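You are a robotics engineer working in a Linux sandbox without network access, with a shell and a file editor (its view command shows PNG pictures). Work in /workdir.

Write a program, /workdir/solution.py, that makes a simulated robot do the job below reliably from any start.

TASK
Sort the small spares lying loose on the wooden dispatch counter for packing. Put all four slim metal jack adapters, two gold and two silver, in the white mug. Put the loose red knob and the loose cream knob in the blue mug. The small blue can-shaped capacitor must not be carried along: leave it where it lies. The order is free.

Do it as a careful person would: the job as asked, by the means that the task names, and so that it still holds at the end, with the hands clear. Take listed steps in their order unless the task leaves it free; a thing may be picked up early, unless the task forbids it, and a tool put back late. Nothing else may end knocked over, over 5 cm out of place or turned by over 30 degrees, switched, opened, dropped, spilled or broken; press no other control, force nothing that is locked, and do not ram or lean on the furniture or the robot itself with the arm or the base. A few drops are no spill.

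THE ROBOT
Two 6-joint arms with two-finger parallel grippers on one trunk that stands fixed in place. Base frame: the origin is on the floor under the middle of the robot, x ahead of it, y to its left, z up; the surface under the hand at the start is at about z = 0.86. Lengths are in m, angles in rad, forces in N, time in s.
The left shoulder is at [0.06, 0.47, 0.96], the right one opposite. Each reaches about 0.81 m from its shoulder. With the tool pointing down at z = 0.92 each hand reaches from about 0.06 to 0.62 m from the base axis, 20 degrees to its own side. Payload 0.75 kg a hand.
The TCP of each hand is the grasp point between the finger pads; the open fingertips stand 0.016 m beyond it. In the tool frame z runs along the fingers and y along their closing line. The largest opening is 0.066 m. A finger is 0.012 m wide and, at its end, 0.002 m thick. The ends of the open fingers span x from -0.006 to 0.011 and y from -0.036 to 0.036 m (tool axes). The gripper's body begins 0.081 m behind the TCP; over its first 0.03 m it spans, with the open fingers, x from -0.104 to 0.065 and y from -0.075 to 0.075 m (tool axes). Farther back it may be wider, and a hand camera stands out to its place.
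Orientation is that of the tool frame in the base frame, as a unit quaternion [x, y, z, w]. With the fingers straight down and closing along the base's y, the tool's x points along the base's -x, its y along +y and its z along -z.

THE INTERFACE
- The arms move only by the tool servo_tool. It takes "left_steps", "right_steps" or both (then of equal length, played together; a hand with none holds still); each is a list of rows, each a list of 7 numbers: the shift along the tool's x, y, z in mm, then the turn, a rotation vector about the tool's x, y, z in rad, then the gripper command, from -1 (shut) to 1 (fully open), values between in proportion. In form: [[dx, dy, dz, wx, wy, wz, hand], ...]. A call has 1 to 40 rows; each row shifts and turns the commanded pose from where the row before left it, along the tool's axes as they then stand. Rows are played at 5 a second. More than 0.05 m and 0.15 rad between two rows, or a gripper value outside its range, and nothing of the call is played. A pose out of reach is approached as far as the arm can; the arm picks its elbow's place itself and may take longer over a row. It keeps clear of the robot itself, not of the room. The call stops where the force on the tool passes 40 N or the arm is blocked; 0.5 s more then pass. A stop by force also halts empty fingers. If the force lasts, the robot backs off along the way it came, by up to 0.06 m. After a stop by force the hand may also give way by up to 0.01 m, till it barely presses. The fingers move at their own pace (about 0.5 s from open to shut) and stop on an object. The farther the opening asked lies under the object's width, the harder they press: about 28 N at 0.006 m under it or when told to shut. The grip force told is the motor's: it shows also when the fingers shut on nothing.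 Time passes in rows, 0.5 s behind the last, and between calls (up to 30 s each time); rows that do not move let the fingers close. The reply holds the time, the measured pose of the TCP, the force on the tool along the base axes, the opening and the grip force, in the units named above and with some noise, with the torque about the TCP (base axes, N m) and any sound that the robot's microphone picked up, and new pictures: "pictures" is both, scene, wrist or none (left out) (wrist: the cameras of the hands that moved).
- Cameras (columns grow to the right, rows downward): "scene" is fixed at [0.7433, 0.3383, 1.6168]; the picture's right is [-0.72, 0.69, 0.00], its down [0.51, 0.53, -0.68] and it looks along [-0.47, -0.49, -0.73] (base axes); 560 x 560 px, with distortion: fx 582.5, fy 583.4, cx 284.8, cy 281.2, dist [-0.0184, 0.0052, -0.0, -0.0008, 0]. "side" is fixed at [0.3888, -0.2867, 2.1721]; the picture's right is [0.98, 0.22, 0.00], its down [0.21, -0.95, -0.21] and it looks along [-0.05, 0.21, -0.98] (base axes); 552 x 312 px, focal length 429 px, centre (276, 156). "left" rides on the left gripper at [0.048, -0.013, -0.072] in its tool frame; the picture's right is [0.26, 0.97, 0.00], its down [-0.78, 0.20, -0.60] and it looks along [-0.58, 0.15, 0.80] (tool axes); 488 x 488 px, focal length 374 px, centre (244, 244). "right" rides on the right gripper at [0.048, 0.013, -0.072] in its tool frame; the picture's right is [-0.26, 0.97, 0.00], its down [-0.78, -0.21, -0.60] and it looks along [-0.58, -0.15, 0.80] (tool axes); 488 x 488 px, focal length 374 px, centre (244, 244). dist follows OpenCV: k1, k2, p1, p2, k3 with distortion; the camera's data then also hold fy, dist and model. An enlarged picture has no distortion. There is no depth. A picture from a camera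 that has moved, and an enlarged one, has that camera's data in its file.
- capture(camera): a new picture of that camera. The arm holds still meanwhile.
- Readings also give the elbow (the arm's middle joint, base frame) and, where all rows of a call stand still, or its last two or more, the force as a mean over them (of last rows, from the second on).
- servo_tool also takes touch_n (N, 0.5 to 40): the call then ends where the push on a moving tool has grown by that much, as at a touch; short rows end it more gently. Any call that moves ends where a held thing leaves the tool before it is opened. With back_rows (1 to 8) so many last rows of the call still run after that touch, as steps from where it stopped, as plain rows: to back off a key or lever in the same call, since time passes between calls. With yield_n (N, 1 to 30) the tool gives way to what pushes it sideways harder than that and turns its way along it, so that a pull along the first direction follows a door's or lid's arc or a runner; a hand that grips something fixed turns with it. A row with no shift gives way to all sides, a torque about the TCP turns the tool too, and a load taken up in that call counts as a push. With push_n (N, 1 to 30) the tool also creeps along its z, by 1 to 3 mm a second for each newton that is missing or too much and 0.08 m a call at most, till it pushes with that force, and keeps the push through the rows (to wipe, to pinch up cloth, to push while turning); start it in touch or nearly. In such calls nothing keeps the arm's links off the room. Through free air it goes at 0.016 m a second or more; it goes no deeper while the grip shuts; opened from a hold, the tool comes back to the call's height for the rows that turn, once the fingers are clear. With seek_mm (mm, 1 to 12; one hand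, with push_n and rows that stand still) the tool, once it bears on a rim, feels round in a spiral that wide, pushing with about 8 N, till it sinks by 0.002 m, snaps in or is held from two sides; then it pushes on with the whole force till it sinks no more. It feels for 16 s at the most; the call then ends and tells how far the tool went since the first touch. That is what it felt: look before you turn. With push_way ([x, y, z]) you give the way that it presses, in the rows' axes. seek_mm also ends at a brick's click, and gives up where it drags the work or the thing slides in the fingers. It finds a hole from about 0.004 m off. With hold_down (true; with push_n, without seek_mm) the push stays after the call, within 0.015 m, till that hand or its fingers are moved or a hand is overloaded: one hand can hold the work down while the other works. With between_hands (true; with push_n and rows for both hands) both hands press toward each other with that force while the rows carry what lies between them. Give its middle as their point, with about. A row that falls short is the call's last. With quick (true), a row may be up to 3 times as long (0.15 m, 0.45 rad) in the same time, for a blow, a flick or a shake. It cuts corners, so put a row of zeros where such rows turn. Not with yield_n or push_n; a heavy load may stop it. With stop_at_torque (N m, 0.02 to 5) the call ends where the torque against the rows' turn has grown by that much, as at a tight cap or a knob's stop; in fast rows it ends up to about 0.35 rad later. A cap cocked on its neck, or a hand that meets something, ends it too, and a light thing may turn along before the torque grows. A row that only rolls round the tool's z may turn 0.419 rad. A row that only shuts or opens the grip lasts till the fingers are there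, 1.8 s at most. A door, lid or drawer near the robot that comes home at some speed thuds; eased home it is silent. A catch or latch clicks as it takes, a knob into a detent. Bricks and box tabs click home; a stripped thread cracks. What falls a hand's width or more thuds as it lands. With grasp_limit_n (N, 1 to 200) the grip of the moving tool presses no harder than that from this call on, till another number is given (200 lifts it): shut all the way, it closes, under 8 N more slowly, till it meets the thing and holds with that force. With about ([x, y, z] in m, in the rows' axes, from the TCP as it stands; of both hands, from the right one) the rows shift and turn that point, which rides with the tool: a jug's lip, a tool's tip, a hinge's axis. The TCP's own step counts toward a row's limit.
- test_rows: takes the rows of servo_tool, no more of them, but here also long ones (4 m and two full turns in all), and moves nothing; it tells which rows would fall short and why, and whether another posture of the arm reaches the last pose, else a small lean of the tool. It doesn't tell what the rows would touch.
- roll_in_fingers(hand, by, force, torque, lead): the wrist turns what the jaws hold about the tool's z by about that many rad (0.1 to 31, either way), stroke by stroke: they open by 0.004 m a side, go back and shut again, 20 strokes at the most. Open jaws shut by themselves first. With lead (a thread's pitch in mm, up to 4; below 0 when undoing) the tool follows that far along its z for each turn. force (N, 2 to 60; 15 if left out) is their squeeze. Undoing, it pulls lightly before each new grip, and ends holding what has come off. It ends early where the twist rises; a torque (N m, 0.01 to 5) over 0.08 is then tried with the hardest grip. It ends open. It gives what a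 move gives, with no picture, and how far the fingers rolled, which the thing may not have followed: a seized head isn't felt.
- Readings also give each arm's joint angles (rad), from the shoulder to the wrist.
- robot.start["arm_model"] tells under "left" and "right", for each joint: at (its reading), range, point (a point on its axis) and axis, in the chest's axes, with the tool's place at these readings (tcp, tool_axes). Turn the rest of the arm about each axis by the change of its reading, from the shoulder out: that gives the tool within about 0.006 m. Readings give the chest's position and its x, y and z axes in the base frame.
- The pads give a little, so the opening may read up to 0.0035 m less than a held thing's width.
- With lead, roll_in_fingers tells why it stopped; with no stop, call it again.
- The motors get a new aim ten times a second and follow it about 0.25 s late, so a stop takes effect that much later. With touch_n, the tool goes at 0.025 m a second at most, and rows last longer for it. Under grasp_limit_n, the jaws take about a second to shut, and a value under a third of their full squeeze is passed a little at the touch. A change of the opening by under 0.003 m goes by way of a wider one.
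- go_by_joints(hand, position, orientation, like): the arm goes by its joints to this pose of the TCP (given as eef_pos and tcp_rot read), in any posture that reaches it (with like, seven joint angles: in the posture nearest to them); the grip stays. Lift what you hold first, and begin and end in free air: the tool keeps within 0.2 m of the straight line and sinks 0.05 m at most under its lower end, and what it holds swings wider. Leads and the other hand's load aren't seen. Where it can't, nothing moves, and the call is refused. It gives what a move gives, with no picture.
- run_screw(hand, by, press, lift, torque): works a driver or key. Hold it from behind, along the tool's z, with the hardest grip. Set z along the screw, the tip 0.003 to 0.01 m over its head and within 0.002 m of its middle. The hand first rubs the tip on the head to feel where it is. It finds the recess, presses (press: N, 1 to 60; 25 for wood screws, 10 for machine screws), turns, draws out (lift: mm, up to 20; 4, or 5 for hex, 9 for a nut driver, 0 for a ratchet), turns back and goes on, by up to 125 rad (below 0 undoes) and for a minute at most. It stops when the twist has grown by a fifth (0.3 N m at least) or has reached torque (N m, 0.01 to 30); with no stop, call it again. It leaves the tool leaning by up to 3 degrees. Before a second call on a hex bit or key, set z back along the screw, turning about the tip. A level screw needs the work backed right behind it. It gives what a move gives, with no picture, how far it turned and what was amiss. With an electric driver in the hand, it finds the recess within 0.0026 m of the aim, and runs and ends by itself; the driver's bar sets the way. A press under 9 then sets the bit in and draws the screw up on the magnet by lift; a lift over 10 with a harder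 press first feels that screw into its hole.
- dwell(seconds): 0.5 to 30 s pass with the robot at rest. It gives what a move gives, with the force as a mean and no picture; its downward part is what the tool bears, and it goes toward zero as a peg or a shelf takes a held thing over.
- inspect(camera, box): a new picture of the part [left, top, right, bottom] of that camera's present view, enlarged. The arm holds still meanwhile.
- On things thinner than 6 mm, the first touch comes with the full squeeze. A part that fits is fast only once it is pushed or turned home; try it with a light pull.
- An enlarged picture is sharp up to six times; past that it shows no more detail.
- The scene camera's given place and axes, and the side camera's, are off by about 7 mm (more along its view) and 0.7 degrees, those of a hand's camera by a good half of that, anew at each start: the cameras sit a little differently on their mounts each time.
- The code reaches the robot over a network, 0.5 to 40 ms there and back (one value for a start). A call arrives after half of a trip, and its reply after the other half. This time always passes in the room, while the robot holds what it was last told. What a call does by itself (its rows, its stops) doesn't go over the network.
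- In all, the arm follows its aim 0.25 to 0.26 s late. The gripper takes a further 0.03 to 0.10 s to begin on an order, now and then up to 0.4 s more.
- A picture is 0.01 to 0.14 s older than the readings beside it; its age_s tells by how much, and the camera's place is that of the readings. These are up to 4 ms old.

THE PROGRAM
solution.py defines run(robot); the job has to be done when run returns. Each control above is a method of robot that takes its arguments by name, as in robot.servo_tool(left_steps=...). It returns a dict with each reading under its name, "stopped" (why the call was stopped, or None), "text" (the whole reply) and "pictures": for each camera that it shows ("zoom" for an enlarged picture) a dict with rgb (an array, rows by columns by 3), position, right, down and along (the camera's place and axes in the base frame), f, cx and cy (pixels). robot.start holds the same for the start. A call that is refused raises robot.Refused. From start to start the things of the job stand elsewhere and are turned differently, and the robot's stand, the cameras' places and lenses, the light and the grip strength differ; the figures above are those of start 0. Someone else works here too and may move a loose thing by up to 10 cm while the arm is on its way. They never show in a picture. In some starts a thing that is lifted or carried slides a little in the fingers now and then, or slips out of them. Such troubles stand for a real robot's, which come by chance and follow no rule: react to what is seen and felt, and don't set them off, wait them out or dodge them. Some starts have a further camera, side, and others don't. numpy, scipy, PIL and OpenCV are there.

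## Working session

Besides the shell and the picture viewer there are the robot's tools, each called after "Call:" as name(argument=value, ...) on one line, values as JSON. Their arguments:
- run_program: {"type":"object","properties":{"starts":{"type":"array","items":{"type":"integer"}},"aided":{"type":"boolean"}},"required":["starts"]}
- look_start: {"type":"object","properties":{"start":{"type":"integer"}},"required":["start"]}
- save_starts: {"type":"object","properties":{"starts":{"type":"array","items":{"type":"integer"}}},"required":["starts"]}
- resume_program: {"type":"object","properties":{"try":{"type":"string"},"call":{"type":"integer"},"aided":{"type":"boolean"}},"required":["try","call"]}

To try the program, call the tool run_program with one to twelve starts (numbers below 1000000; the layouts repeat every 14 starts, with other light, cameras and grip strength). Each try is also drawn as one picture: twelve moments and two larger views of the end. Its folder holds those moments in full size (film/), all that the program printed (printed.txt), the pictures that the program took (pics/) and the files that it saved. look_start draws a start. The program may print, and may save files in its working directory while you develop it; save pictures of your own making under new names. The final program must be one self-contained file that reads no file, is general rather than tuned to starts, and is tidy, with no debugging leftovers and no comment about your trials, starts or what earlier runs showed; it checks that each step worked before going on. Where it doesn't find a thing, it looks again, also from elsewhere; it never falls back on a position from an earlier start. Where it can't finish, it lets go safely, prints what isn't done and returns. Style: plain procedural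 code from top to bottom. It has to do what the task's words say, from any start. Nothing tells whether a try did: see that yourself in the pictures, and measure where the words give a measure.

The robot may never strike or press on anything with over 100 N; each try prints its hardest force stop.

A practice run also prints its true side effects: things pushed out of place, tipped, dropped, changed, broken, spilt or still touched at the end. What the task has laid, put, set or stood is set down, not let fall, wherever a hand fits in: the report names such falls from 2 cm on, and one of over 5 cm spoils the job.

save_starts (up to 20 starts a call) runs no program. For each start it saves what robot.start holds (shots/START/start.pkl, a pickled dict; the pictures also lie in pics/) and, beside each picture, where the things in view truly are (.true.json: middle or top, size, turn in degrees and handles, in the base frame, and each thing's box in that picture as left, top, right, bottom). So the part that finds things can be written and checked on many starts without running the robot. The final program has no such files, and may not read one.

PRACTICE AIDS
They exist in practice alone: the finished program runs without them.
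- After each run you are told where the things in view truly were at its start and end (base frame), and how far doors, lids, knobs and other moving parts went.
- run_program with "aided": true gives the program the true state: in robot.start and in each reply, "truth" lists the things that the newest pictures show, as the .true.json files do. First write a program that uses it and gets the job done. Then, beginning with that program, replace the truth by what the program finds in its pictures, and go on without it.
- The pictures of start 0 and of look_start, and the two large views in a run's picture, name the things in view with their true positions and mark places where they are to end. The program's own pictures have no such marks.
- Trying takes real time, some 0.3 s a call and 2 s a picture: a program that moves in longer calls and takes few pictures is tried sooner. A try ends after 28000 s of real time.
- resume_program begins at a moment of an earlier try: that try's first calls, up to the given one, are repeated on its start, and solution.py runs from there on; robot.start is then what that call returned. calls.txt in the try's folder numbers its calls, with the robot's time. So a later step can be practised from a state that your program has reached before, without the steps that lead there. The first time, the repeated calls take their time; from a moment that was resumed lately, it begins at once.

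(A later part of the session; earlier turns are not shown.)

Call:
run_program(starts=[57,58,59,60,61,62,63,65])

```text
start 57: the program ran to its end; ended at 331 s after 195 calls; force stops 0; side effects: none; picture: runs/008_start57/film.png
truly, at the start (base frame, m): jack adapter middle [0.479, -0.24, 0.866], turned -1.0 degrees; mug middle [0.579, -0.242, 0.907], turned 31.0 degrees; jack adapter middle [0.467, -0.321, 0.866], turned -76.0 degrees; jack adapter middle [0.41, -0.247, 0.866], turned 121.0 degrees; jack adapter middle [0.343, -0.184, 0.866], turned 140.0 degrees; spare knob middle [0.377, 0.003, 0.869], turned 51.0 degrees; mug middle [0.556, -0.08, 0.907], turned -45.0 degrees; spare knob middle [0.559, 0.045, 0.869], turned -57.0 degrees; capacitor middle [0.436, -0.086, 0.869], turned 137.0 degrees; ink pad middle [0.41, 0.37, 0.866], turned 93.0 degrees; dispatch card middle [0.41, 0.65, 0.86], turned 90.0 degrees; rubber stamp middle [0.41, 0.23, 0.896], turned 90.0 degrees; tape box middle [0.43, -0.464, 0.87], turned 94.0 degrees; printer print button middle [0.715, 0.635, 0.974], slid to -0.0 (shut 0.0, open 0.004); parcel scale middle [0.71, 0.35, 0.887], turned -90.0 degrees; printer label knob middle [0.715, 0.698, 0.979], turned to 0.0 degrees (shut 0.0, open 60.0)
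truly, at the end (base frame, m): jack adapter middle [0.559, -0.262, 0.873], turned -109.0 degrees; mug middle [0.579, -0.242, 0.907], turned 31.0 degrees; jack adapter middle [0.581, -0.237, 0.896], turned -28.0 degrees; jack adapter middle [0.563, -0.25, 0.873], turned -98.0 degrees; jack adapter middle [0.57, -0.226, 0.896], turned 43.0 degrees; spare knob middle [0.551, -0.056, 0.876], turned 42.0 degrees; mug middle [0.556, -0.08, 0.907], turned -45.0 degrees; spare knob middle [0.556, -0.079, 0.878], turned -70.0 degrees; capacitor middle [0.436, -0.086, 0.869], turned 137.0 degrees; tape box middle [0.43, -0.464, 0.87], turned 94.0 degrees; ink pad middle [0.41, 0.37, 0.866], turned 93.0 degrees; dispatch card middle [0.41, 0.65, 0.86], turned 90.0 degrees; compact disc case middle [0.43, -0.67, 0.865], turned 100.0 degrees; wrapper power switch middle [0.537, -0.56, 0.899], turned to -0.0 degrees (shut 0.0, open 38.0); wrapper seal button middle [0.546, -0.62, 0.903], slid to -0.0 (shut 0.0, open 0.004); rubber stamp middle [0.41, 0.23, 0.896], turned 90.0 degrees
truly, parts that move: printer print button slides from 0 (shut) to 4 (open) mm: -0 at the start, -0 to -0 on the way, -0 at the end; printer label knob turns from 0 (shut) to 60 (open) degrees: 0 at the start, 0 to 0 on the way, 0 at the end; wrapper power switch turns from 0 (shut) to 38 (open) degrees: -0 at the start, -0 to -0 on the way, -0 at the end; wrapper seal button slides from 0 (shut) to 4 (open) mm: -0 at the start, -0 to -0 on the way, -0 at the end; scale tare button slides from 0 (shut) to 4 (open) mm: -0 at the start, -0 to -0 on the way, -0 at the end; rewinder feed reel turns from 0 (shut) to 360 (open) degrees: 0 at the start, 0 to 0 on the way, 0 at the end; top label drawer slides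 from 0 (shut) to 368 (open) mm: 0 at the start, 0 to 0 on the way, 0 at the end; rewinder crank turns from 0 (shut) to 360 (open) degrees: 0 at the start, 0 to 0 on the way, 0 at the end

start 58: the program ran to its end; ended at 513 s after 295 calls; force stops 1, the hardest at 42 N; side effects: none; picture: runs/008_start58/film.png
truly, at the start (base frame, m): jack adapter middle [0.396, -0.045, 0.866], turned -45.0 degrees; mug middle [0.549, -0.267, 0.907], turned 159.0 degrees; jack adapter middle [0.404, -0.235, 0.866], turned 86.0 degrees; jack adapter middle [0.429, -0.316, 0.866], turned 98.0 degrees; jack adapter middle [0.454, -0.169, 0.866], turned -122.0 degrees; spare knob middle [0.522, -0.14, 0.869], turned 137.0 degrees; mug middle [0.549, 0.058, 0.907], turned -85.0 degrees; spare knob middle [0.473, 0.04, 0.869], turned 172.0 degrees; capacitor middle [0.324, 0.093, 0.869], turned 149.0 degrees; ink pad middle [0.41, 0.37, 0.866], turned 93.0 degrees; dispatch card middle [0.41, 0.65, 0.86], turned 90.0 degrees; rubber stamp middle [0.41, 0.23, 0.896], turned 90.0 degrees; scale tare button middle [0.584, 0.25, 0.909], slid to -0.0 (shut 0.0, open 0.004); tape box middle [0.43, -0.44, 0.87], turned 94.0 degrees; printer print button middle [0.715, 0.635, 0.974], slid to -0.0 (shut 0.0, open 0.004); parcel scale middle [0.71, 0.35, 0.887], turned -90.0 degrees
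truly, at the end (base frame, m): jack adapter middle [0.563, -0.276, 0.873], turned -68.0 degrees; mug middle [0.549, -0.267, 0.907], turned 160.0 degrees; jack adapter middle [0.566, -0.26, 0.886], turned -86.0 degrees; jack adapter middle [0.561, -0.276, 0.887], turned 155.0 degrees; jack adapter middle [0.561, -0.262, 0.873], turned 111.0 degrees; spare knob middle [0.532, 0.087, 0.876], turned -81.0 degrees; mug middle [0.549, 0.058, 0.907], turned -85.0 degrees; spare knob middle [0.559, 0.067, 0.876], turned 145.0 degrees; capacitor middle [0.324, 0.093, 0.869], turned 149.0 degrees; tape box middle [0.43, -0.44, 0.87], turned 94.0 degrees; ink pad middle [0.41, 0.37, 0.866], turned 93.0 degrees; compact disc case middle [0.43, -0.67, 0.865], turned 100.0 degrees; wrapper power switch middle [0.537, -0.56, 0.899], turned to -0.0 degrees (shut 0.0, open 38.0); rubber stamp middle [0.41, 0.23, 0.896], turned 90.0 degrees; wrapper seal button middle [0.546, -0.62, 0.903], slid to -0.0 (shut 0.0, open 0.004); scale tare button middle [0.584, 0.25, 0.909], slid to -0.0 (shut 0.0, open 0.004)
truly, parts that move: scale tare button slides from 0 (shut) to 4 (open) mm: -0 at the start, -0 to -0 on the way, -0 at the end; printer print button slides from 0 (shut) to 4 (open) mm: -0 at the start, -0 to -0 on the way, -0 at the end; wrapper power switch turns from 0 (shut) to 38 (open) degrees: -0 at the start, -0 to -0 on the way, -0 at the end; top label drawer slides from 0 (shut) to 368 (open) mm: 0 at the start, 0 to 0 on the way, 0 at the end; rewinder feed reel turns from 0 (shut) to 360 (open) degrees: 0 at the start, 0 to 0 on the way, 0 at the end; rewinder crank turns from 0 (shut) to 360 (open) degrees: 0 at the start, 0 to 0 on the way, 0 at the end; top shirt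 drawer slides from 0 (shut) to 368 (open) mm: 0 at the start, 0 to 0 on the way, 0 at the end; shrink wrapper hood turns from 0 (shut) to 70 (open) degrees: -0 at the start, -0 to -0 on the way, -0 at the end

start 59: the program ran to its end; ended at 296 s after 160 calls; force stops 0; side effects: none; picture: runs/008_start59/film.png
truly, at the start (base frame, m): jack adapter middle [0.349, -0.144, 0.866], turned 41.0 degrees; mug middle [0.57, -0.25, 0.907], turned 96.0 degrees; jack adapter middle [0.35, -0.295, 0.866], turned 107.0 degrees; jack adapter middle [0.353, -0.226, 0.866], turned 90.0 degrees; jack adapter middle [0.397, -0.061, 0.866], turned 135.0 degrees; spare knob middle [0.436, -0.201, 0.869], turned -14.0 degrees; mug middle [0.576, -0.068, 0.907], turned 2.0 degrees; spare knob middle [0.464, -0.028, 0.869], turned 54.0 degrees; capacitor middle [0.368, 0.014, 0.869], turned 97.0 degrees; ink pad middle [0.41, 0.37, 0.866], turned 93.0 degrees; tape box middle [0.43, -0.426, 0.87], turned 94.0 degrees; dispatch card middle [0.41, 0.65, 0.86], turned 90.0 degrees; rubber stamp middle [0.41, 0.23, 0.896], turned 90.0 degrees; scale tare button middle [0.584, 0.25, 0.909], slid to -0.0 (shut 0.0, open 0.004); rewinder crank middle [0.736, -0.31, 1.015], turned to 0.0 degrees (shut 0.0, open 360.0)
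truly, at the end (base frame, m): jack adapter middle [0.57, -0.273, 0.873], turned -119.0 degrees; mug middle [0.57, -0.25, 0.907], turned 96.0 degrees; jack adapter middle [0.558, -0.271, 0.882], turned 14.0 degrees; jack adapter middle [0.575, -0.266, 0.883], turned -110.0 degrees; jack adapter middle [0.572, -0.256, 0.873], turned 83.0 degrees; spare knob middle [0.555, -0.074, 0.878], turned -84.0 degrees; mug middle [0.576, -0.068, 0.907], turned 2.0 degrees; spare knob middle [0.574, -0.06, 0.876], turned 78.0 degrees; capacitor middle [0.368, 0.014, 0.869], turned 97.0 degrees; tape box middle [0.43, -0.426, 0.87], turned 94.0 degrees; ink pad middle [0.41, 0.37, 0.866], turned 93.0 degrees; dispatch card middle [0.41, 0.65, 0.86], turned 90.0 degrees; compact disc case middle [0.43, -0.67, 0.865], turned 100.0 degrees; wrapper power switch middle [0.537, -0.56, 0.899], turned to -0.0 degrees (shut 0.0, open 38.0); wrapper seal button middle [0.546, -0.62, 0.903], slid to -0.0 (shut 0.0, open 0.004); rubber stamp middle [0.41, 0.23, 0.896], turned 90.0 degrees
truly, parts that move: scale tare button slides from 0 (shut) to 4 (open) mm: -0 at the start, -0 to -0 on the way, -0 at the end; rewinder crank turns from 0 (shut) to 360 (open) degrees: 0 at the start, 0 to 0 on the way, 0 at the end; top label drawer slides from 0 (shut) to 368 (open) mm: 0 at the start, 0 to 0 on the way, 0 at the end; rewinder feed reel turns from 0 (shut) to 360 (open) degrees: 0 at the start, 0 to 0 on the way, 0 at the end; shrink wrapper hood turns from 0 (shut) to 70 (open) degrees: -0 at the start, -0 to -0 on the way, -0 at the end; wrapper power switch turns from 0 (shut) to 38 (open) degrees: -0 at the start, -0 to -0 on the way, -0 at the end; wrapper seal button slides from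 0 (shut) to 4 (open) mm: -0 at the start, -0 to -0 on the way, -0 at the end

start 60: the program ran to its end; ended at 364 s after 201 calls; force stops 0; side effects: none; picture: runs/008_start60/film.png
truly, at the start (base frame, m): jack adapter middle [0.453, -0.157, 0.866], turned 29.0 degrees; mug middle [0.571, -0.243, 0.907], turned 0.0 degrees; jack adapter middle [0.395, -0.163, 0.866], turned -17.0 degrees; jack adapter middle [0.468, -0.214, 0.866], turned 69.0 degrees; jack adapter middle [0.331, -0.245, 0.866], turned -171.0 degrees; spare knob middle [0.347, -0.088, 0.869], turned 49.0 degrees; mug middle [0.573, 0.047, 0.907], turned -35.0 degrees; spare knob middle [0.467, 0.091, 0.869], turned -129.0 degrees; capacitor middle [0.34, 0.078, 0.869], turned 159.0 degrees; ink pad middle [0.41, 0.37, 0.866], turned 93.0 degrees; dispatch card middle [0.41, 0.65, 0.86], turned 90.0 degrees; rubber stamp middle [0.41, 0.23, 0.896], turned 90.0 degrees; tape box middle [0.43, -0.453, 0.87], turned 94.0 degrees; scale tare button middle [0.584, 0.25, 0.909], slid to -0.0 (shut 0.0, open 0.004)
truly, at the end (base frame, m): jack adapter middle [0.557, -0.247, 0.873], turned -72.0 degrees; mug middle [0.571, -0.243, 0.907], turned 0.0 degrees; jack adapter middle [0.571, -0.243, 0.889], turned -103.0 degrees; jack adapter middle [0.549, -0.244, 0.88], turned -143.0 degrees; jack adapter middle [0.558, -0.238, 0.885], turned 2.0 degrees; spare knob middle [0.572, 0.043, 0.876], turned 76.0 degrees; mug middle [0.573, 0.047, 0.907], turned -35.0 degrees; spare knob middle [0.549, 0.072, 0.878], turned -8.0 degrees; capacitor middle [0.34, 0.078, 0.869], turned 159.0 degrees; tape box middle [0.43, -0.453, 0.87], turned 94.0 degrees; ink pad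 middle [0.41, 0.37, 0.866], turned 93.0 degrees; dispatch card middle [0.41, 0.65, 0.86], turned 90.0 degrees; compact disc case middle [0.43, -0.67, 0.865], turned 100.0 degrees; wrapper power switch middle [0.537, -0.56, 0.899], turned to -0.0 degrees (shut 0.0, open 38.0); wrapper seal button middle [0.546, -0.62, 0.903], slid to -0.0 (shut 0.0, open 0.004); rubber stamp middle [0.41, 0.23, 0.896], turned 90.0 degrees
truly, parts that move: scale tare button slides from 0 (shut) to 4 (open) mm: -0 at the start, -0 to -0 on the way, -0 at the end; wrapper power switch turns from 0 (shut) to 38 (open) degrees: -0 at the start, -0 to -0 on the way, -0 at the end; wrapper seal button slides from 0 (shut) to 4 (open) mm: -0 at the start, -0 to -0 on the way, -0 at the end; rewinder feed reel turns from 0 (shut) to 360 (open) degrees: 0 at the start, 0 to 0 on the way, 0 at the end; rewinder crank turns from 0 (shut) to 360 (open) degrees: 0 at the start, 0 to 0 on the way, 0 at the end; shrink wrapper hood turns from 0 (shut) to 70 (open) degrees: -0 at the start, -0 to -0 on the way, -0 at the end; top shirt drawer slides from 0 (shut) to 368 (open) mm: 0 at the start, 0 to 0 on the way, 0 at the end; mailer cupboard door turns from 0 (shut) to 105 (open) degrees: 0 at the start, 0 to 0 on the way, 0 at the end

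start 61: the program ran to its end; ended at 373 s after 200 calls; force stops 0; side effects: none; picture: runs/008_start61/film.png
truly, at the start (base frame, m): jack adapter middle [0.373, -0.196, 0.866], turned 119.0 degrees; mug middle [0.57, -0.293, 0.907], turned -90.0 degrees; jack adapter middle [0.42, -0.301, 0.866], turned 61.0 degrees; jack adapter middle [0.336, -0.286, 0.866], turned 144.0 degrees; jack adapter middle [0.394, -0.07, 0.866], turned 33.0 degrees; spare knob middle [0.444, -0.157, 0.869], turned -60.0 degrees; mug middle [0.565, 0.031, 0.907], turned 147.0 degrees; spare knob middle [0.424, 0.099, 0.869], turned -147.0 degrees; capacitor middle [0.4, 0.01, 0.869], turned 30.0 degrees; ink pad middle [0.41, 0.37, 0.866], turned 93.0 degrees; dispatch card middle [0.41, 0.65, 0.86], turned 90.0 degrees; tape box middle [0.43, -0.472, 0.87], turned 94.0 degrees; rubber stamp middle [0.41, 0.23, 0.896], turned 90.0 degrees; scale tare button middle [0.584, 0.25, 0.909], slid to -0.0 (shut 0.0, open 0.004)
truly, at the end (base frame, m): jack adapter middle [0.571, -0.269, 0.873], turned -106.0 degrees; mug middle [0.57, -0.293, 0.907], turned -90.0 degrees; jack adapter middle [0.579, -0.253, 0.896], turned 63.0 degrees; jack adapter middle [0.564, -0.285, 0.873], turned -119.0 degrees; jack adapter middle [0.576, -0.284, 0.884], turned -72.0 degrees; spare knob middle [0.573, 0.026, 0.876], turned -40.0 degrees; mug middle [0.565, 0.031, 0.907], turned 147.0 degrees; spare knob middle [0.6, 0.026, 0.878], turned -109.0 degrees; capacitor middle [0.4, 0.01, 0.869], turned 30.0 degrees; tape box middle [0.43, -0.472, 0.87], turned 94.0 degrees; ink pad middle [0.41, 0.37, 0.866], turned 93.0 degrees; dispatch card middle [0.41, 0.65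, 0.86], turned 90.0 degrees; compact disc case middle [0.43, -0.67, 0.865], turned 100.0 degrees; wrapper power switch middle [0.537, -0.56, 0.899], turned to -0.0 degrees (shut 0.0, open 38.0); rubber stamp middle [0.41, 0.23, 0.896], turned 90.0 degrees; wrapper seal button middle [0.546, -0.62, 0.903], slid to -0.0 (shut 0.0, open 0.004)
truly, parts that move: scale tare button slides from 0 (shut) to 4 (open) mm: -0 at the start, -0 to -0 on the way, -0 at the end; wrapper power switch turns from 0 (shut) to 38 (open) degrees: -0 at the start, -0 to -0 on the way, -0 at the end; wrapper seal button slides from 0 (shut) to 4 (open) mm: -0 at the start, -0 to -0 on the way, -0 at the end; rewinder feed reel turns from 0 (shut) to 360 (open) degrees: 0 at the start, 0 to 0 on the way, 0 at the end; rewinder crank turns from 0 (shut) to 360 (open) degrees: 0 at the start, 0 to 0 on the way, 0 at the end; shrink wrapper hood turns from 0 (shut) to 70 (open) degrees: -0 at the start, -0 to -0 on the way, -0 at the end; top shirt drawer slides from 0 (shut) to 368 (open) mm: 0 at the start, 0 to 0 on the way, 0 at the end

start 62: the program ran to its end; ended at 291 s after 168 calls; force stops 0; side effects: none; picture: runs/008_start62/film.png
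truly, at the start (base frame, m): jack adapter middle [0.471, -0.192, 0.866], turned -25.0 degrees; mug middle [0.554, -0.213, 0.907], turned 105.0 degrees; jack adapter middle [0.361, -0.33, 0.866], turned -18.0 degrees; jack adapter middle [0.334, -0.234, 0.866], turned -178.0 degrees; jack adapter middle [0.384, -0.103, 0.866], turned 166.0 degrees; spare knob middle [0.475, -0.04, 0.869], turned -40.0 degrees; mug middle [0.576, -0.052, 0.907], turned -38.0 degrees; spare knob middle [0.428, 0.124, 0.869], turned -115.0 degrees; capacitor middle [0.42, 0.033, 0.869], turned 113.0 degrees; ink pad middle [0.41, 0.37, 0.866], turned 93.0 degrees; dispatch card middle [0.41, 0.65, 0.86], turned 90.0 degrees; rubber stamp middle [0.41, 0.23, 0.896], turned 90.0 degrees; scale tare button middle [0.584, 0.25, 0.909], slid to -0.0 (shut 0.0, open 0.004); printer print button middle [0.715, 0.635, 0.974], slid to -0.0 (shut 0.0, open 0.004); tape box middle [0.43, -0.479, 0.87], turned 94.0 degrees; parcel scale middle [0.71, 0.35, 0.887], turned -90.0 degrees
truly, at the end (base frame, m): jack adapter middle [0.561, -0.242, 0.873], turned 104.0 degrees; mug middle [0.554, -0.213, 0.907], turned 105.0 degrees; jack adapter middle [0.552, -0.219, 0.873], turned -63.0 degrees; jack adapter middle [0.563, -0.228, 0.874], turned -74.0 degrees; jack adapter middle [0.562, -0.236, 0.884], turned -74.0 degrees; spare knob middle [0.584, -0.042, 0.878], turned -129.0 degrees; mug middle [0.576, -0.052, 0.907], turned -38.0 degrees; spare knob middle [0.557, -0.046, 0.878], turned -106.0 degrees; capacitor middle [0.42, 0.033, 0.869], turned 113.0 degrees; tape box middle [0.43, -0.479, 0.87], turned 94.0 degrees; ink pad middle [0.41, 0.37, 0.866], turned 93.0 degrees; dispatch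 card middle [0.41, 0.65, 0.86], turned 90.0 degrees; compact disc case middle [0.43, -0.67, 0.865], turned 100.0 degrees; wrapper power switch middle [0.537, -0.56, 0.899], turned to -0.0 degrees (shut 0.0, open 38.0); wrapper seal button middle [0.546, -0.62, 0.903], slid to -0.0 (shut 0.0, open 0.004); rubber stamp middle [0.41, 0.23, 0.896], turned 90.0 degrees
truly, parts that move: scale tare button slides from 0 (shut) to 4 (open) mm: -0 at the start, -0 to -0 on the way, -0 at the end; printer print button slides from 0 (shut) to 4 (open) mm: -0 at the start, -0 to -0 on the way, -0 at the end; wrapper seal button slides from 0 (shut) to 4 (open) mm: -0 at the start, -0 to -0 on the way, -0 at the end; top label drawer slides from 0 (shut) to 368 (open) mm: 0 at the start, 0 to 0 on the way, 0 at the end; rewinder feed reel turns from 0 (shut) to 360 (open) degrees: 0 at the start, 0 to 0 on the way, 0 at the end; top shirt drawer slides from 0 (shut) to 368 (open) mm: 0 at the start, 0 to 0 on the way, 0 at the end; rewinder crank turns from 0 (shut) to 360 (open) degrees: 0 at the start, 0 to 0 on the way, 0 at the end; shrink wrapper hood turns from 0 (shut) to 70 (open) degrees: -0 at the start, -0 to -0 on the way, -0 at the end

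start 63: the program ran to its end; ended at 369 s after 203 calls; force stops 0; side effects: none; picture: runs/008_start63/film.png
truly, at the start (base frame, m): jack adapter middle [0.54, -0.124, 0.866], turned -61.0 degrees; mug middle [0.62, -0.19, 0.907], turned -90.0 degrees; jack adapter middle [0.455, -0.155, 0.866], turned -112.0 degrees; jack adapter middle [0.388, -0.158, 0.866], turned 144.0 degrees; jack adapter middle [0.379, -0.031, 0.866], turned 160.0 degrees; spare knob middle [0.437, 0.117, 0.869], turned 122.0 degrees; mug middle [0.547, -0.007, 0.907], turned -8.0 degrees; spare knob middle [0.38, 0.121, 0.869], turned 175.0 degrees; capacitor middle [0.442, -0.006, 0.869], turned -37.0 degrees; rubber stamp middle [0.46, 0.18, 0.896], turned 90.0 degrees; compact disc case middle [0.48, -0.72, 0.865], turned 100.0 degrees; ink pad middle [0.46, 0.32, 0.866], turned 93.0 degrees; wrapper power switch middle [0.587, -0.61, 0.899], turned to -0.0 degrees (shut 0.0, open 38.0); wrapper seal button middle [0.596, -0.67, 0.903], slid to -0.0 (shut 0.0, open 0.004); scale tare button middle [0.634, 0.2, 0.909], slid to -0.0 (shut 0.0, open 0.004)
truly, at the end (base frame, m): jack adapter middle [0.619, -0.185, 0.877], turned 95.0 degrees; mug middle [0.62, -0.19, 0.907], turned -90.0 degrees; jack adapter middle [0.639, -0.17, 0.896], turned -134.0 degrees; jack adapter middle [0.618, -0.173, 0.873], turned -36.0 degrees; jack adapter middle [0.608, -0.168, 0.881], turned 20.0 degrees; spare knob middle [0.543, 0.004, 0.878], turned -13.0 degrees; mug middle [0.547, -0.007, 0.907], turned -8.0 degrees; spare knob middle [0.533, -0.021, 0.878], turned 100.0 degrees; capacitor middle [0.442, -0.006, 0.869], turned -37.0 degrees; tape box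 middle [0.48, -0.369, 0.87], turned 94.0 degrees; ink pad middle [0.46, 0.32, 0.866], turned 93.0 degrees; compact disc case middle [0.48, -0.72, 0.865], turned 100.0 degrees; wrapper power switch middle [0.587, -0.61, 0.899], turned to -0.0 degrees (shut 0.0, open 38.0); wrapper seal button middle [0.596, -0.67, 0.903], slid to -0.0 (shut 0.0, open 0.004); rubber stamp middle [0.46, 0.18, 0.896], turned 90.0 degrees; top shirt drawer middle [0.559, 0.507, 0.707], slid to 0.0 (shut 0.0, open 0.368)
truly, parts that move: wrapper power switch turns from 0 (shut) to 38 (open) degrees: -0 at the start, -0 to -0 on the way, -0 at the end; wrapper seal button slides from 0 (shut) to 4 (open) mm: -0 at the start, -0 to -0 on the way, -0 at the end; scale tare button slides from 0 (shut) to 4 (open) mm: -0 at the start, -0 to -0 on the way, -0 at the end; rewinder feed reel turns from 0 (shut) to 360 (open) degrees: 0 at the start, 0 to 0 on the way, 0 at the end; top shirt drawer slides from 0 (shut) to 368 (open) mm: 0 at the start, 0 to 0 on the way, 0 at the end; rewinder crank turns from 0 (shut) to 360 (open) degrees: 0 at the start, 0 to 0 on the way, 0 at the end; shrink wrapper hood turns from 0 (shut) to 70 (open) degrees: -0 at the start, -0 to -0 on the way, -0 at the end; mailer cupboard door turns from 0 (shut) to 105 (open) degrees: 0 at the start, 0 to 0 on the way, 0 at the end

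start 65: the program ran to its end; ended at 340 s after 186 calls; force stops 0; side effects: none; picture: runs/008_start65/film.png
truly, at the start (base frame, m): jack adapter middle [0.397, -0.034, 0.866], turned -2.0 degrees; mug middle [0.572, -0.177, 0.907], turned 121.0 degrees; jack adapter middle [0.47, -0.286, 0.866], turned -101.0 degrees; jack adapter middle [0.338, -0.185, 0.866], turned 92.0 degrees; jack adapter middle [0.383, -0.122, 0.866], turned -152.0 degrees; spare knob middle [0.463, -0.18, 0.869], turned -67.0 degrees; mug middle [0.561, 0.055, 0.907], turned 97.0 degrees; spare knob middle [0.325, -0.037, 0.869], turned -166.0 degrees; capacitor middle [0.375, 0.035, 0.869], turned -45.0 degrees; ink pad middle [0.41, 0.37, 0.866], turned 93.0 degrees; dispatch card middle [0.41, 0.65, 0.86], turned 90.0 degrees; rubber stamp middle [0.41, 0.23, 0.896], turned 90.0 degrees; scale tare button middle [0.584, 0.25, 0.909], slid to -0.0 (shut 0.0, open 0.004); tape box middle [0.43, -0.415, 0.87], turned 94.0 degrees; printer print button middle [0.715, 0.635, 0.974], slid to -0.0 (shut 0.0, open 0.004); parcel scale middle [0.71, 0.35, 0.887], turned -90.0 degrees
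truly, at the end (base frame, m): jack adapter middle [0.581, -0.187, 0.873], turned -66.0 degrees; mug middle [0.572, -0.177, 0.907], turned 121.0 degrees; jack adapter middle [0.569, -0.184, 0.881], turned -34.0 degrees; jack adapter middle [0.583, -0.195, 0.883], turned -139.0 degrees; jack adapter middle [0.575, -0.204, 0.877], turned -142.0 degrees; spare knob middle [0.572, 0.031, 0.878], turned -39.0 degrees; mug middle [0.561, 0.055, 0.907], turned 97.0 degrees; spare knob middle [0.55, 0.034, 0.876], turned -158.0 degrees; capacitor middle [0.375, 0.035, 0.869], turned -45.0 degrees; tape box middle [0.43, -0.415, 0.87], turned 94.0 degrees; compact disc case middle [0.43, -0.67, 0.865], turned 100.0 degrees; wrapper power switch middle [0.537, -0.56, 0.899], turned to -0.0 degrees (shut 0.0, open 38.0); wrapper seal button middle [0.546, -0.62, 0.903], slid to -0.0 (shut 0.0, open 0.004); rubber stamp middle [0.41, 0.23, 0.896], turned 90.0 degrees; scale tare button middle [0.584, 0.25, 0.909], slid to -0.0 (shut 0.0, open 0.004); top label drawer middle [0.509, -0.657, 0.707], slid to 0.0 (shut 0.0, open 0.368)
truly, parts that move: scale tare button slides from 0 (shut) to 4 (open) mm: -0 at the start, -0 to -0 on the way, -0 at the end; printer print button slides from 0 (shut) to 4 (open) mm: -0 at the start, -0 to -0 on the way, -0 at the end; wrapper power switch turns from 0 (shut) to 38 (open) degrees: -0 at the start, -0 to -0 on the way, -0 at the end; wrapper seal button slides from 0 (shut) to 4 (open) mm: -0 at the start, -0 to -0 on the way, -0 at the end; rewinder feed reel turns from 0 (shut) to 360 (open) degrees: 0 at the start, 0 to 0 on the way, 0 at the end; rewinder crank turns from 0 (shut) to 360 (open) degrees: 0 at the start, 0 to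 0 on the way, 0 at the end; shrink wrapper hood turns from 0 (shut) to 70 (open) degrees: -0 at the start, -0 to -0 on the way, -0 at the end; mailer cupboard door turns from 0 (shut) to 105 (open) degrees: 0 at the start, 0 to 0 on the way, 0 at the end
```

```bash
cd /workdir; ls; ls runs | tail -20; wc -l src/*
```

```text
pics
runs
shots
solution.py
src
src_v1
start0
tools
view
005_start13
005_start5
005_start8
006_start28
006_start29
006_start30
006_start31
006_start32
006_start34
006_start35
007_start42
007_start50
008_start57
008_start58
008_start59
008_start60
008_start61
008_start62
008_start63
008_start65
   50 src/00_head.py
  145 src/10_geom.py
   95 src/20_view.py
   58 src/30_calib.py
  120 src/40_find.py
  110 src/45_plan.py
  120 src/50_move.py
   61 src/55_check.py
  103 src/60_job.py
  862 total
```

```bash
cd /workdir; cat src/00_head.py src/10_geom.py src/20_view.py src/30_calib.py
```

```text
"""Sorts the jack adapters into the white mug and the two knobs into the blue mug."""
import cv2
import numpy as np
from scipy import ndimage, optimize, spatial, stats
from scipy.spatial.transform import Rotation

COUNTER_Z = 0.86
AREA_LOW = np.array([0.26, -0.52])      # the part of the counter that is searched
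AREA_HIGH = np.array([0.74, 0.40])
CELL = 0.001                            # of the maps made of it
STENCIL = CELL * np.dstack([*np.mgrid[-50:51, -50:51], np.zeros((101, 101))])
MUG_RADIUS = 0.039
MUG_HEIGHT = 0.095
MUG_WALL = 0.0045
SAFE_Z = COUNTER_Z + MUG_HEIGHT + 0.04  # hand and load travel above this

SPARES = {"gold adapter": 2, "silver adapter": 2, "red knob": 1, "cream knob": 1}
MAX_SURVEYS = 16
MAX_IDLE_SURVEYS = 3                    # in a row, with no spare put away

# Each kind's mug; the fingers' gap before, in and after the grip; the grip point's and the fingertips' heights.
KINDS = {"adapter": {"mug": "white", "gap": 0.026, "held": (0.008, 0.02), "loose": 0.022, "grip": 0.0062, "tips": 0.0005},
         "knob": {"mug": "blue", "gap": 0.038, "held": (0.01, 0.03), "loose": 0.032, "grip": 0.01, "tips": 0.0045}}

UP = np.array([0.0, 0.0, 1.0])
FINGERS_DOWN = np.diag([-1.0, 1.0, -1.0])
JOINTS = [0, 1, 3, 4, 5, 6]             # the third joint reading is a dummy
HAND_LENGTH = 0.2                       # from the wrist to the TCP
REACH = 0.595                           # from the shoulder to the wrist, with the elbow still bent
TIP = 0.016                             # from the TCP to the fingertips
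GRIP = np.array([0.003, 0.0, 0.011])    # where a small thing sits between the fingertips
MAX_ROLL = 2.75
MAX_COST = 45                           # dearer plans would run into something
HOVER = 0.022                           # the last part of the way down, which is taken in small steps
WIDE_OPEN = 0.066
NO_LOAD = np.zeros((0, 3))

# The fingers' rail, the camera, its bracket and the motor: ranges along the tool's x, y and z.
HAND_BLOCKS = [((-0.025, 0.026), (-0.08, 0.08), (-0.1, -0.067)), ((0.035, 0.069), (-0.032, 0.032), (-0.1, -0.066)),
               ((-0.12, -0.04), (-0.028, 0.028), (-0.13, -0.091)), ((-0.04, 0.04), (-0.039, 0.039), (-0.2, -0.1))]

# How far the joints, an arm's foot and its camera's place and axes may be from what the robot tells.
ERROR_SPREAD = np.repeat([0.035, 0.007, 0.004, 0.006], [6, 3, 3, 3])

# Where the left hand looks from, mirrored for the right one: x, y, z, tilt and roll in degrees.
LOOKOUTS = np.array([(0.31, 0.38, 1.09, 5, -55), (0.51, 0.44, 1.11, 8, -100), (0.53, 0.22, 1.14, 30, -145),
                     (0.54, 0.07, 1.11, 45, -130), (0.33, 0.12, 1.11, 5, 10), (0.38, 0.03, 1.16, 40, 135),
                     (0.42, 0.08, 1.05, 5, 115)])


# ---------------------------------------------------------------- geometry

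def rot(vector):
    return cv2.Rodrigues(np.asarray(vector, float))[0]


def rotvec(matrix):
    return Rotation.from_matrix(matrix).as_rotvec()


def norm(vectors):
    return np.linalg.norm(vectors, axis=-1)


def unit(vectors):
    return vectors / norm(vectors)[..., None]


def heading(angle):
    """Level unit vectors at these angles."""
    return np.stack([np.cos(angle), np.sin(angle), np.zeros_like(angle)], axis=-1)


def make_arm(start, name):
    """The arm's chain in the base frame, its hand's state and its calibration (none yet)."""
    model = start["arm_model"][name]
    chest, origin = np.array(start["chest axes"]), np.array(start["chest position"])
    points = np.array(model["point"])[JOINTS] @ chest + origin
    return {"name": name, "side": np.sign(points[0, 1]), "shoulder": points[1], "points": points,
            "axes": unit(np.array(model["axis"])[JOINTS] @ chest),
            "rest": np.array(model["at"])[JOINTS], "limits": np.array(model["range"])[JOINTS].T,
            "tcp": model["tcp"] @ chest + origin, "frame": rot(rotvec((model["tool_axes"] @ chest).T)),
            "gap": WIDE_OPEN, "load": NO_LOAD, "error": 0 * ERROR_SPREAD}


def read_pose(reply, arm):
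    return np.array(reply[arm["name"] + "_eef_pos"]), Rotation.from_quat(reply[arm["name"] + "_tcp_rot"]).as_matrix()


def read_joints(reply, arm):
    return np.array(reply[arm["name"] + "_joint angles"])[JOINTS]


def forward(arm, joints):
    """The tool's place and axes at these joint angles, and its Jacobian."""
    turn, shift, axes, points = np.eye(3), np.zeros(3), [], []
    for axis, point, angle in zip(arm["axes"], arm["points"], joints - arm["rest"]):
        axes.append(turn @ axis)
        points.append(turn @ point + shift)
        turn = turn @ rot(axis * angle)
        shift = points[-1] - turn @ point
    place = turn @ arm["tcp"] + shift
    return place, turn @ arm["frame"], np.hstack([np.cross(axes, place - points), axes]).T


def inverse(arm, place, frame, joints):
    """The joint angles near the given ones that bring the tool to this pose."""
    for _ in range(30):
        now_place, now_frame, jacobian = forward(arm, joints)
        miss = np.r_[place - now_place, rotvec(frame @ now_frame.T)]
        if norm(miss) < 1e-5:
            break
        step = np.linalg.solve(jacobian.T @ jacobian + 1e-5 * np.eye(6), jacobian.T @ miss)
        joints = joints + step * min(1.0, 0.5 / norm(step))
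    return joints


def true_pose(arm, place, frame, joints):
    """Where something on the hand truly is when it is read at this pose."""
    read_place, read_frame, _ = forward(arm, joints)
    real_place, real_frame, _ = forward(arm, joints + arm["error"][:6])
    turn = real_frame @ read_frame.T
    return real_place + arm["error"][6:9] + turn @ (place - read_place), turn @ frame


def hand_pose(reply, arm):
    return true_pose(arm, *read_pose(reply, arm), read_joints(reply, arm))


def bearing(arm, place):
    """The turn about the vertical from straight ahead to this place, seen from the shoulder."""
    offset = place - arm["shoulder"]
    return rot(UP * np.arctan2(offset[1], offset[0]))


def hand_frame(arm, place, lean, roll):
    """Tool axes from a lean (outward, sideways) and a roll, both relative to the arm's plane."""
    return bearing(arm, place) @ rot([lean[1], -lean[0], 0]) @ rot(UP * roll) @ FINGERS_DOWN


def lean_and_roll(arm, place, frames):
    """The inverse of hand_frame."""
    local = bearing(arm, place).T @ frames @ FINGERS_DOWN
    lean = -local[..., :2, 2] / np.sinc(np.arccos(np.minimum(local[..., 2:, 2], 1.0)) / np.pi)
    return lean, np.arctan2(local[..., 1, 0] - local[..., 0, 1], local[..., 0, 0] + local[..., 1, 1])


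def stretch(arm, place, frame):
    return norm(place - HAND_LENGTH * frame[..., 2] - arm["shoulder"])


def within_reach(arm, place, frame):
    """These tool axes, leant outward as far as the arm needs to reach the place."""
    step = rot(-0.004 * bearing(arm, place)[:, 1])
    for _ in range(350):
        if stretch(arm, place, frame) <= REACH:
            break
        frame = step @ frame
    return frame


def finger_points(gap):
    """Points along the edges of each finger, in the tool's axes."""
    z = np.linspace(TIP, -0.07, 18)
    half_width = np.interp(-z, [-TIP, 0.05], [0.005, 0.028])
    thickness = np.interp(-z, [-TIP, 0.033, 0.055], [0.002, 0.024, 0.026])
    middle = np.interp(-z, [-TIP, 0.05], [GRIP[0], 0])
    finger = np.vstack([np.column_stack([middle + edge * half_width, gap / 2 + outer * thickness, z])
                        for edge in (-1, 1) for outer in (0, 1)])
    return finger, finger * [1, -1, 1]


def hand_points(gap):
    """Points all over the hand, in the tool's axes."""
    blocks = [np.stack(np.meshgrid(*(np.linspace(low, high, int((high - low) / 0.02) + 2) for low, high in block)), axis=-1)
              for block in HAND_BLOCKS]
    return np.vstack([*finger_points(gap), *(block.reshape(-1, 3) for block in blocks)])


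def mug_points(mug):
    """The corners of a mug's body and of its handle."""
    rim = mug["place"] + MUG_RADIUS * heading(np.arange(0, 2 * np.pi, 0.2))
    handle = [mug["place"] + out * mug["handle"] - down * UP + aside * np.cross(UP, mug["handle"]) for aside in (-0.008, 0.008)
              for out, down in ((0.039, 0.01), (0.062, 0.013), (0.078, 0.034), (0.078, 0.056), (0.062, 0.078), (0.039, 0.082))]
    return np.vstack([rim, rim - MUG_HEIGHT * UP]), np.array(handle)


def spare_points(spare):
    """The corners of a spare's outline."""
    if spare["kind"] == "knob":
        return spare["place"] + 0.014 * heading(np.arange(8) * np.pi / 4)
    return np.array([spare["place"] + along * spare["way"] + side * radius * np.cross(UP, spare["way"])
                     for along, radius in ((-0.0145, 0.0062), (0.0435, 0.0032)) for side in (-1, 1)])


# ---------------------------------------------------------------- pictures

def project(view, points):
    rays = (points - view["place"]) @ (view["frame"] @ view["lens"].T)
    return rays[..., :2] / np.maximum(rays[..., 2:], 1e-3)


def unproject(view, pixels):
    """The points of the counter that these pixels show."""
    to_ray = view["frame"] @ np.linalg.inv(view["lens"])
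    rays = pixels @ to_ray[:, :2].T + to_ray[:, 2]
    return view["place"] + rays * (COUNTER_Z - view["place"][2]) / rays[..., 2:]


def level_grid(height, low=AREA_LOW, high=AREA_HIGH, step=CELL):
    """Points at this height over the counter, x by y."""
    xs, ys = (np.arange(low[axis], high[axis] - step / 2, step) for axis in (0, 1))
    return np.stack(np.broadcast_arrays(xs[:, None], ys, COUNTER_Z + height), axis=-1)


def sample(view, layer, grid):
    """What a layer of the view holds where the grid's points appear in it."""
    return cv2.remap(layer.astype(np.float32), project(view, grid).astype(np.float32), None, cv2.INTER_LINEAR)


def blur(values, weights, width):
    weights = weights.astype(np.float32)
    return cv2.GaussianBlur(values * weights, (0, 0), width) / (cv2.GaussianBlur(weights, (0, 0), width) + 1e-3)


def outline(view, points):
    """The pixels that a convex solid with these corners covers."""
    covered = np.zeros(view["rgb"].shape[:2], np.uint8)
    points = points[(points - view["place"]) @ view["frame"][:, 2] > 0.01]
    if len(points):
        cv2.fillConvexPoly(covered, cv2.convexHull(project(view, points).astype(np.int32)), 1)
    return cv2.dilate(covered, np.ones((9, 9), np.uint8)) > 0


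def make_view(arm, reply):
    """The hand camera's picture in this reply. Its colours are redness, yellowness and brightness."""
    picture = reply["pictures"][arm["name"]]
    rgb = np.asarray(picture["rgb"])
    red, green, blue = cv2.split(np.log(cv2.GaussianBlur(rgb.astype(np.float32), (0, 0), 0.8) + 4))
    frame = rot(rotvec(np.column_stack([picture["right"], picture["down"], picture["along"]])))
    view = {"arm": arm, "reply": reply, "joints": read_joints(reply, arm), "read": (np.array(picture["position"]), frame),
            "lens": np.array([[picture["f"], 0, picture["cx"] - 0.5], [0, picture["f"], picture["cy"] - 0.5], [0, 0, 1]]),
            "rgb": rgb, "colours": np.dstack([red - green, green - blue, green])}
    correct_view(view)
    return view


def correct_view(view):
    """Puts the view's camera where the calibration says that it was."""
    (place, frame), mount = view["read"], view["arm"]["error"][9:]
    view["place"], view["frame"] = true_pose(view["arm"], place + frame @ mount[:3], frame @ rot(mount[3:]), view["joints"])


def wood_colour(views):
    """How the counter looks to the camera that took these views."""
    grid = level_grid(0, step=0.004)
    colours = np.concatenate([sample(view, view["colours"], grid).reshape(-1, 3) for view in views])
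    wood = np.array([0.37, 0.5, 4.4])
    for spread in ([0.2, 0.3, 1.0], [0.1, 0.2, 0.8], [0.07, 0.15, 0.7]):
        wood = np.median(colours[(abs(colours - wood) < spread).all(axis=1)], axis=0)
    return wood


def add_layers(view):
    """Adds the colours relative to the wood nearby, how unlike wood they are, and where the hand hides nothing."""
    arm = view["arm"]
    place, frame = hand_pose(view["reply"], arm)
    solids = [*finger_points(view["reply"][arm["name"] + "_finger_gap"]), arm["load"]]
    view["clear"] = ~np.any([outline(view, place + solid @ frame.T) for solid in solids], axis=0)
    colours = view["colours"] - arm["wood"]
    wood = (abs(colours) < [0.12, 0.3, 0.9]).all(axis=-1) & view["clear"]
    red, yellow, bright = (layer - cv2.resize(blur(layer[::4, ::4], wood[::4, ::4], 10), wood.shape[::-1])
                           for layer in cv2.split(colours))
    unlike = norm(np.dstack([(red - 0.2 * yellow) / 0.055, yellow / 0.12, np.maximum(bright / 0.3, -bright / 0.6)]))
    view["layers"] = np.dstack([red, yellow, bright, np.clip(unlike - 1, 0, 1)])


def top_view(views, grid, mugs=()):
    """The mean of the views' layers at the grid's points, and where any view sees them past hands and mugs."""
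    total, weights = 0, 1e-6
    for view in views:
        clear = view["clear"].copy()
        for mug in mugs:
            for solid in mug_points(mug):
                clear &= ~outline(view, solid)
        weight = (sample(view, clear, grid) > 0.99) * (view["place"][2] - grid[..., 2]) / norm(grid - view["place"]) ** 2
        total, weights = total + weight[..., None] * sample(view, view["layers"], grid), weights + weight
    return *cv2.split((total / weights[..., None]).astype(np.float32)), weights > 0.5


# ---------------------------------------------------------------- calibration

def add_grain(view):
    """Finds marks in the wood's grain, described as they look from straight above."""
    grid = level_grid(0)
    _, _, bright, unlike, seen = top_view([view], grid)
    steep = norm(grid - view["place"]) < 2 * (view["place"][2] - COUNTER_Z)
    wood = ndimage.binary_erosion(seen & steep & (unlike < 0.9), iterations=3)
    grain = np.clip(128 + 1200 * wood * (blur(bright, wood, 0.8) - blur(bright, wood, 5)), 0, 255).astype(np.uint8)
    sift = cv2.SIFT_create(nfeatures=1500, contrastThreshold=0.015, edgeThreshold=12)
    marks = sift.detect(grain, ndimage.binary_erosion(wood, iterations=3).astype(np.uint8))
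    upright = {mark.pt: cv2.KeyPoint(*mark.pt, max(mark.size, 4), 0) for mark in marks}
    marks, view["looks"] = sift.compute(grain, list(upright.values()))
    view["spots"] = np.array([mark.pt[::-1] for mark in marks]).reshape(-1, 2)
    view["marks"] = project(view, grid[0, 0] + CELL * np.pad(view["spots"], ((0, 0), (0, 1))))


def match_grain(first, second):
    """The pixels at which two views show the same marks, or None."""
    if min(len(first["spots"]), len(second["spots"])) < 12:
        return None
    near = (spatial.distance.cdist(first["spots"], second["spots"]) < 90).astype(np.uint8)
    pairs = np.array([(two[0].queryIdx, two[0].trainIdx)
                      for two in cv2.BFMatcher().knnMatch(first["looks"], second["looks"], 2, near)
                      if len(two) == 2 and two[0].distance < 0.8 * two[1].distance])
    if len(pairs) < 12:
        return None
    warp, fits = cv2.estimateAffine2D(first["spots"][pairs[:, 0]], second["spots"][pairs[:, 1]], ransacReprojThreshold=2.5)
    if warp is None or fits.sum() < 12 or abs(warp[:, :2] - np.eye(2)).max() > 0.3:
        return None
    pairs = pairs[fits[:, 0] > 0][::int(fits.sum()) // 60 + 1]
    return first, first["marks"][pairs[:, 0]], second, second["marks"][pairs[:, 1]]


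def calibrate(arms, views):
    """Finds the errors of the joints, the arms' feet and the cameras' mounts. Tells whether the views agree then."""
    for arm in arms:
        arm["wood"] = wood_colour([view for view in views if view["arm"] is arm])
    for view in views:
        add_layers(view)
        add_grain(view)
    links = [match_grain(first, second) for index, first in enumerate(views) for second in views[:index]]
    links = [link for link in links if link]
    if len(links) < 2 * len(views):
        return False

    def misses(guess):
        for arm, error in zip(arms, guess.reshape(2, -1)):
            arm["error"] = error * ERROR_SPREAD
        for view in views:
            correct_view(view)
        pixels = np.concatenate([project(second, unproject(first, here)) - there for first, here, second, there in links])
        return np.r_[guess, (pixels / (1 + norm(pixels)[:, None] ** 2) ** 0.25).ravel()]

    fit = optimize.least_squares(misses, np.zeros(2 * len(ERROR_SPREAD)), method="lm", ftol=1e-4, x_scale=1.0)
    return np.median(abs(misses(fit.x))) < 0.7
```

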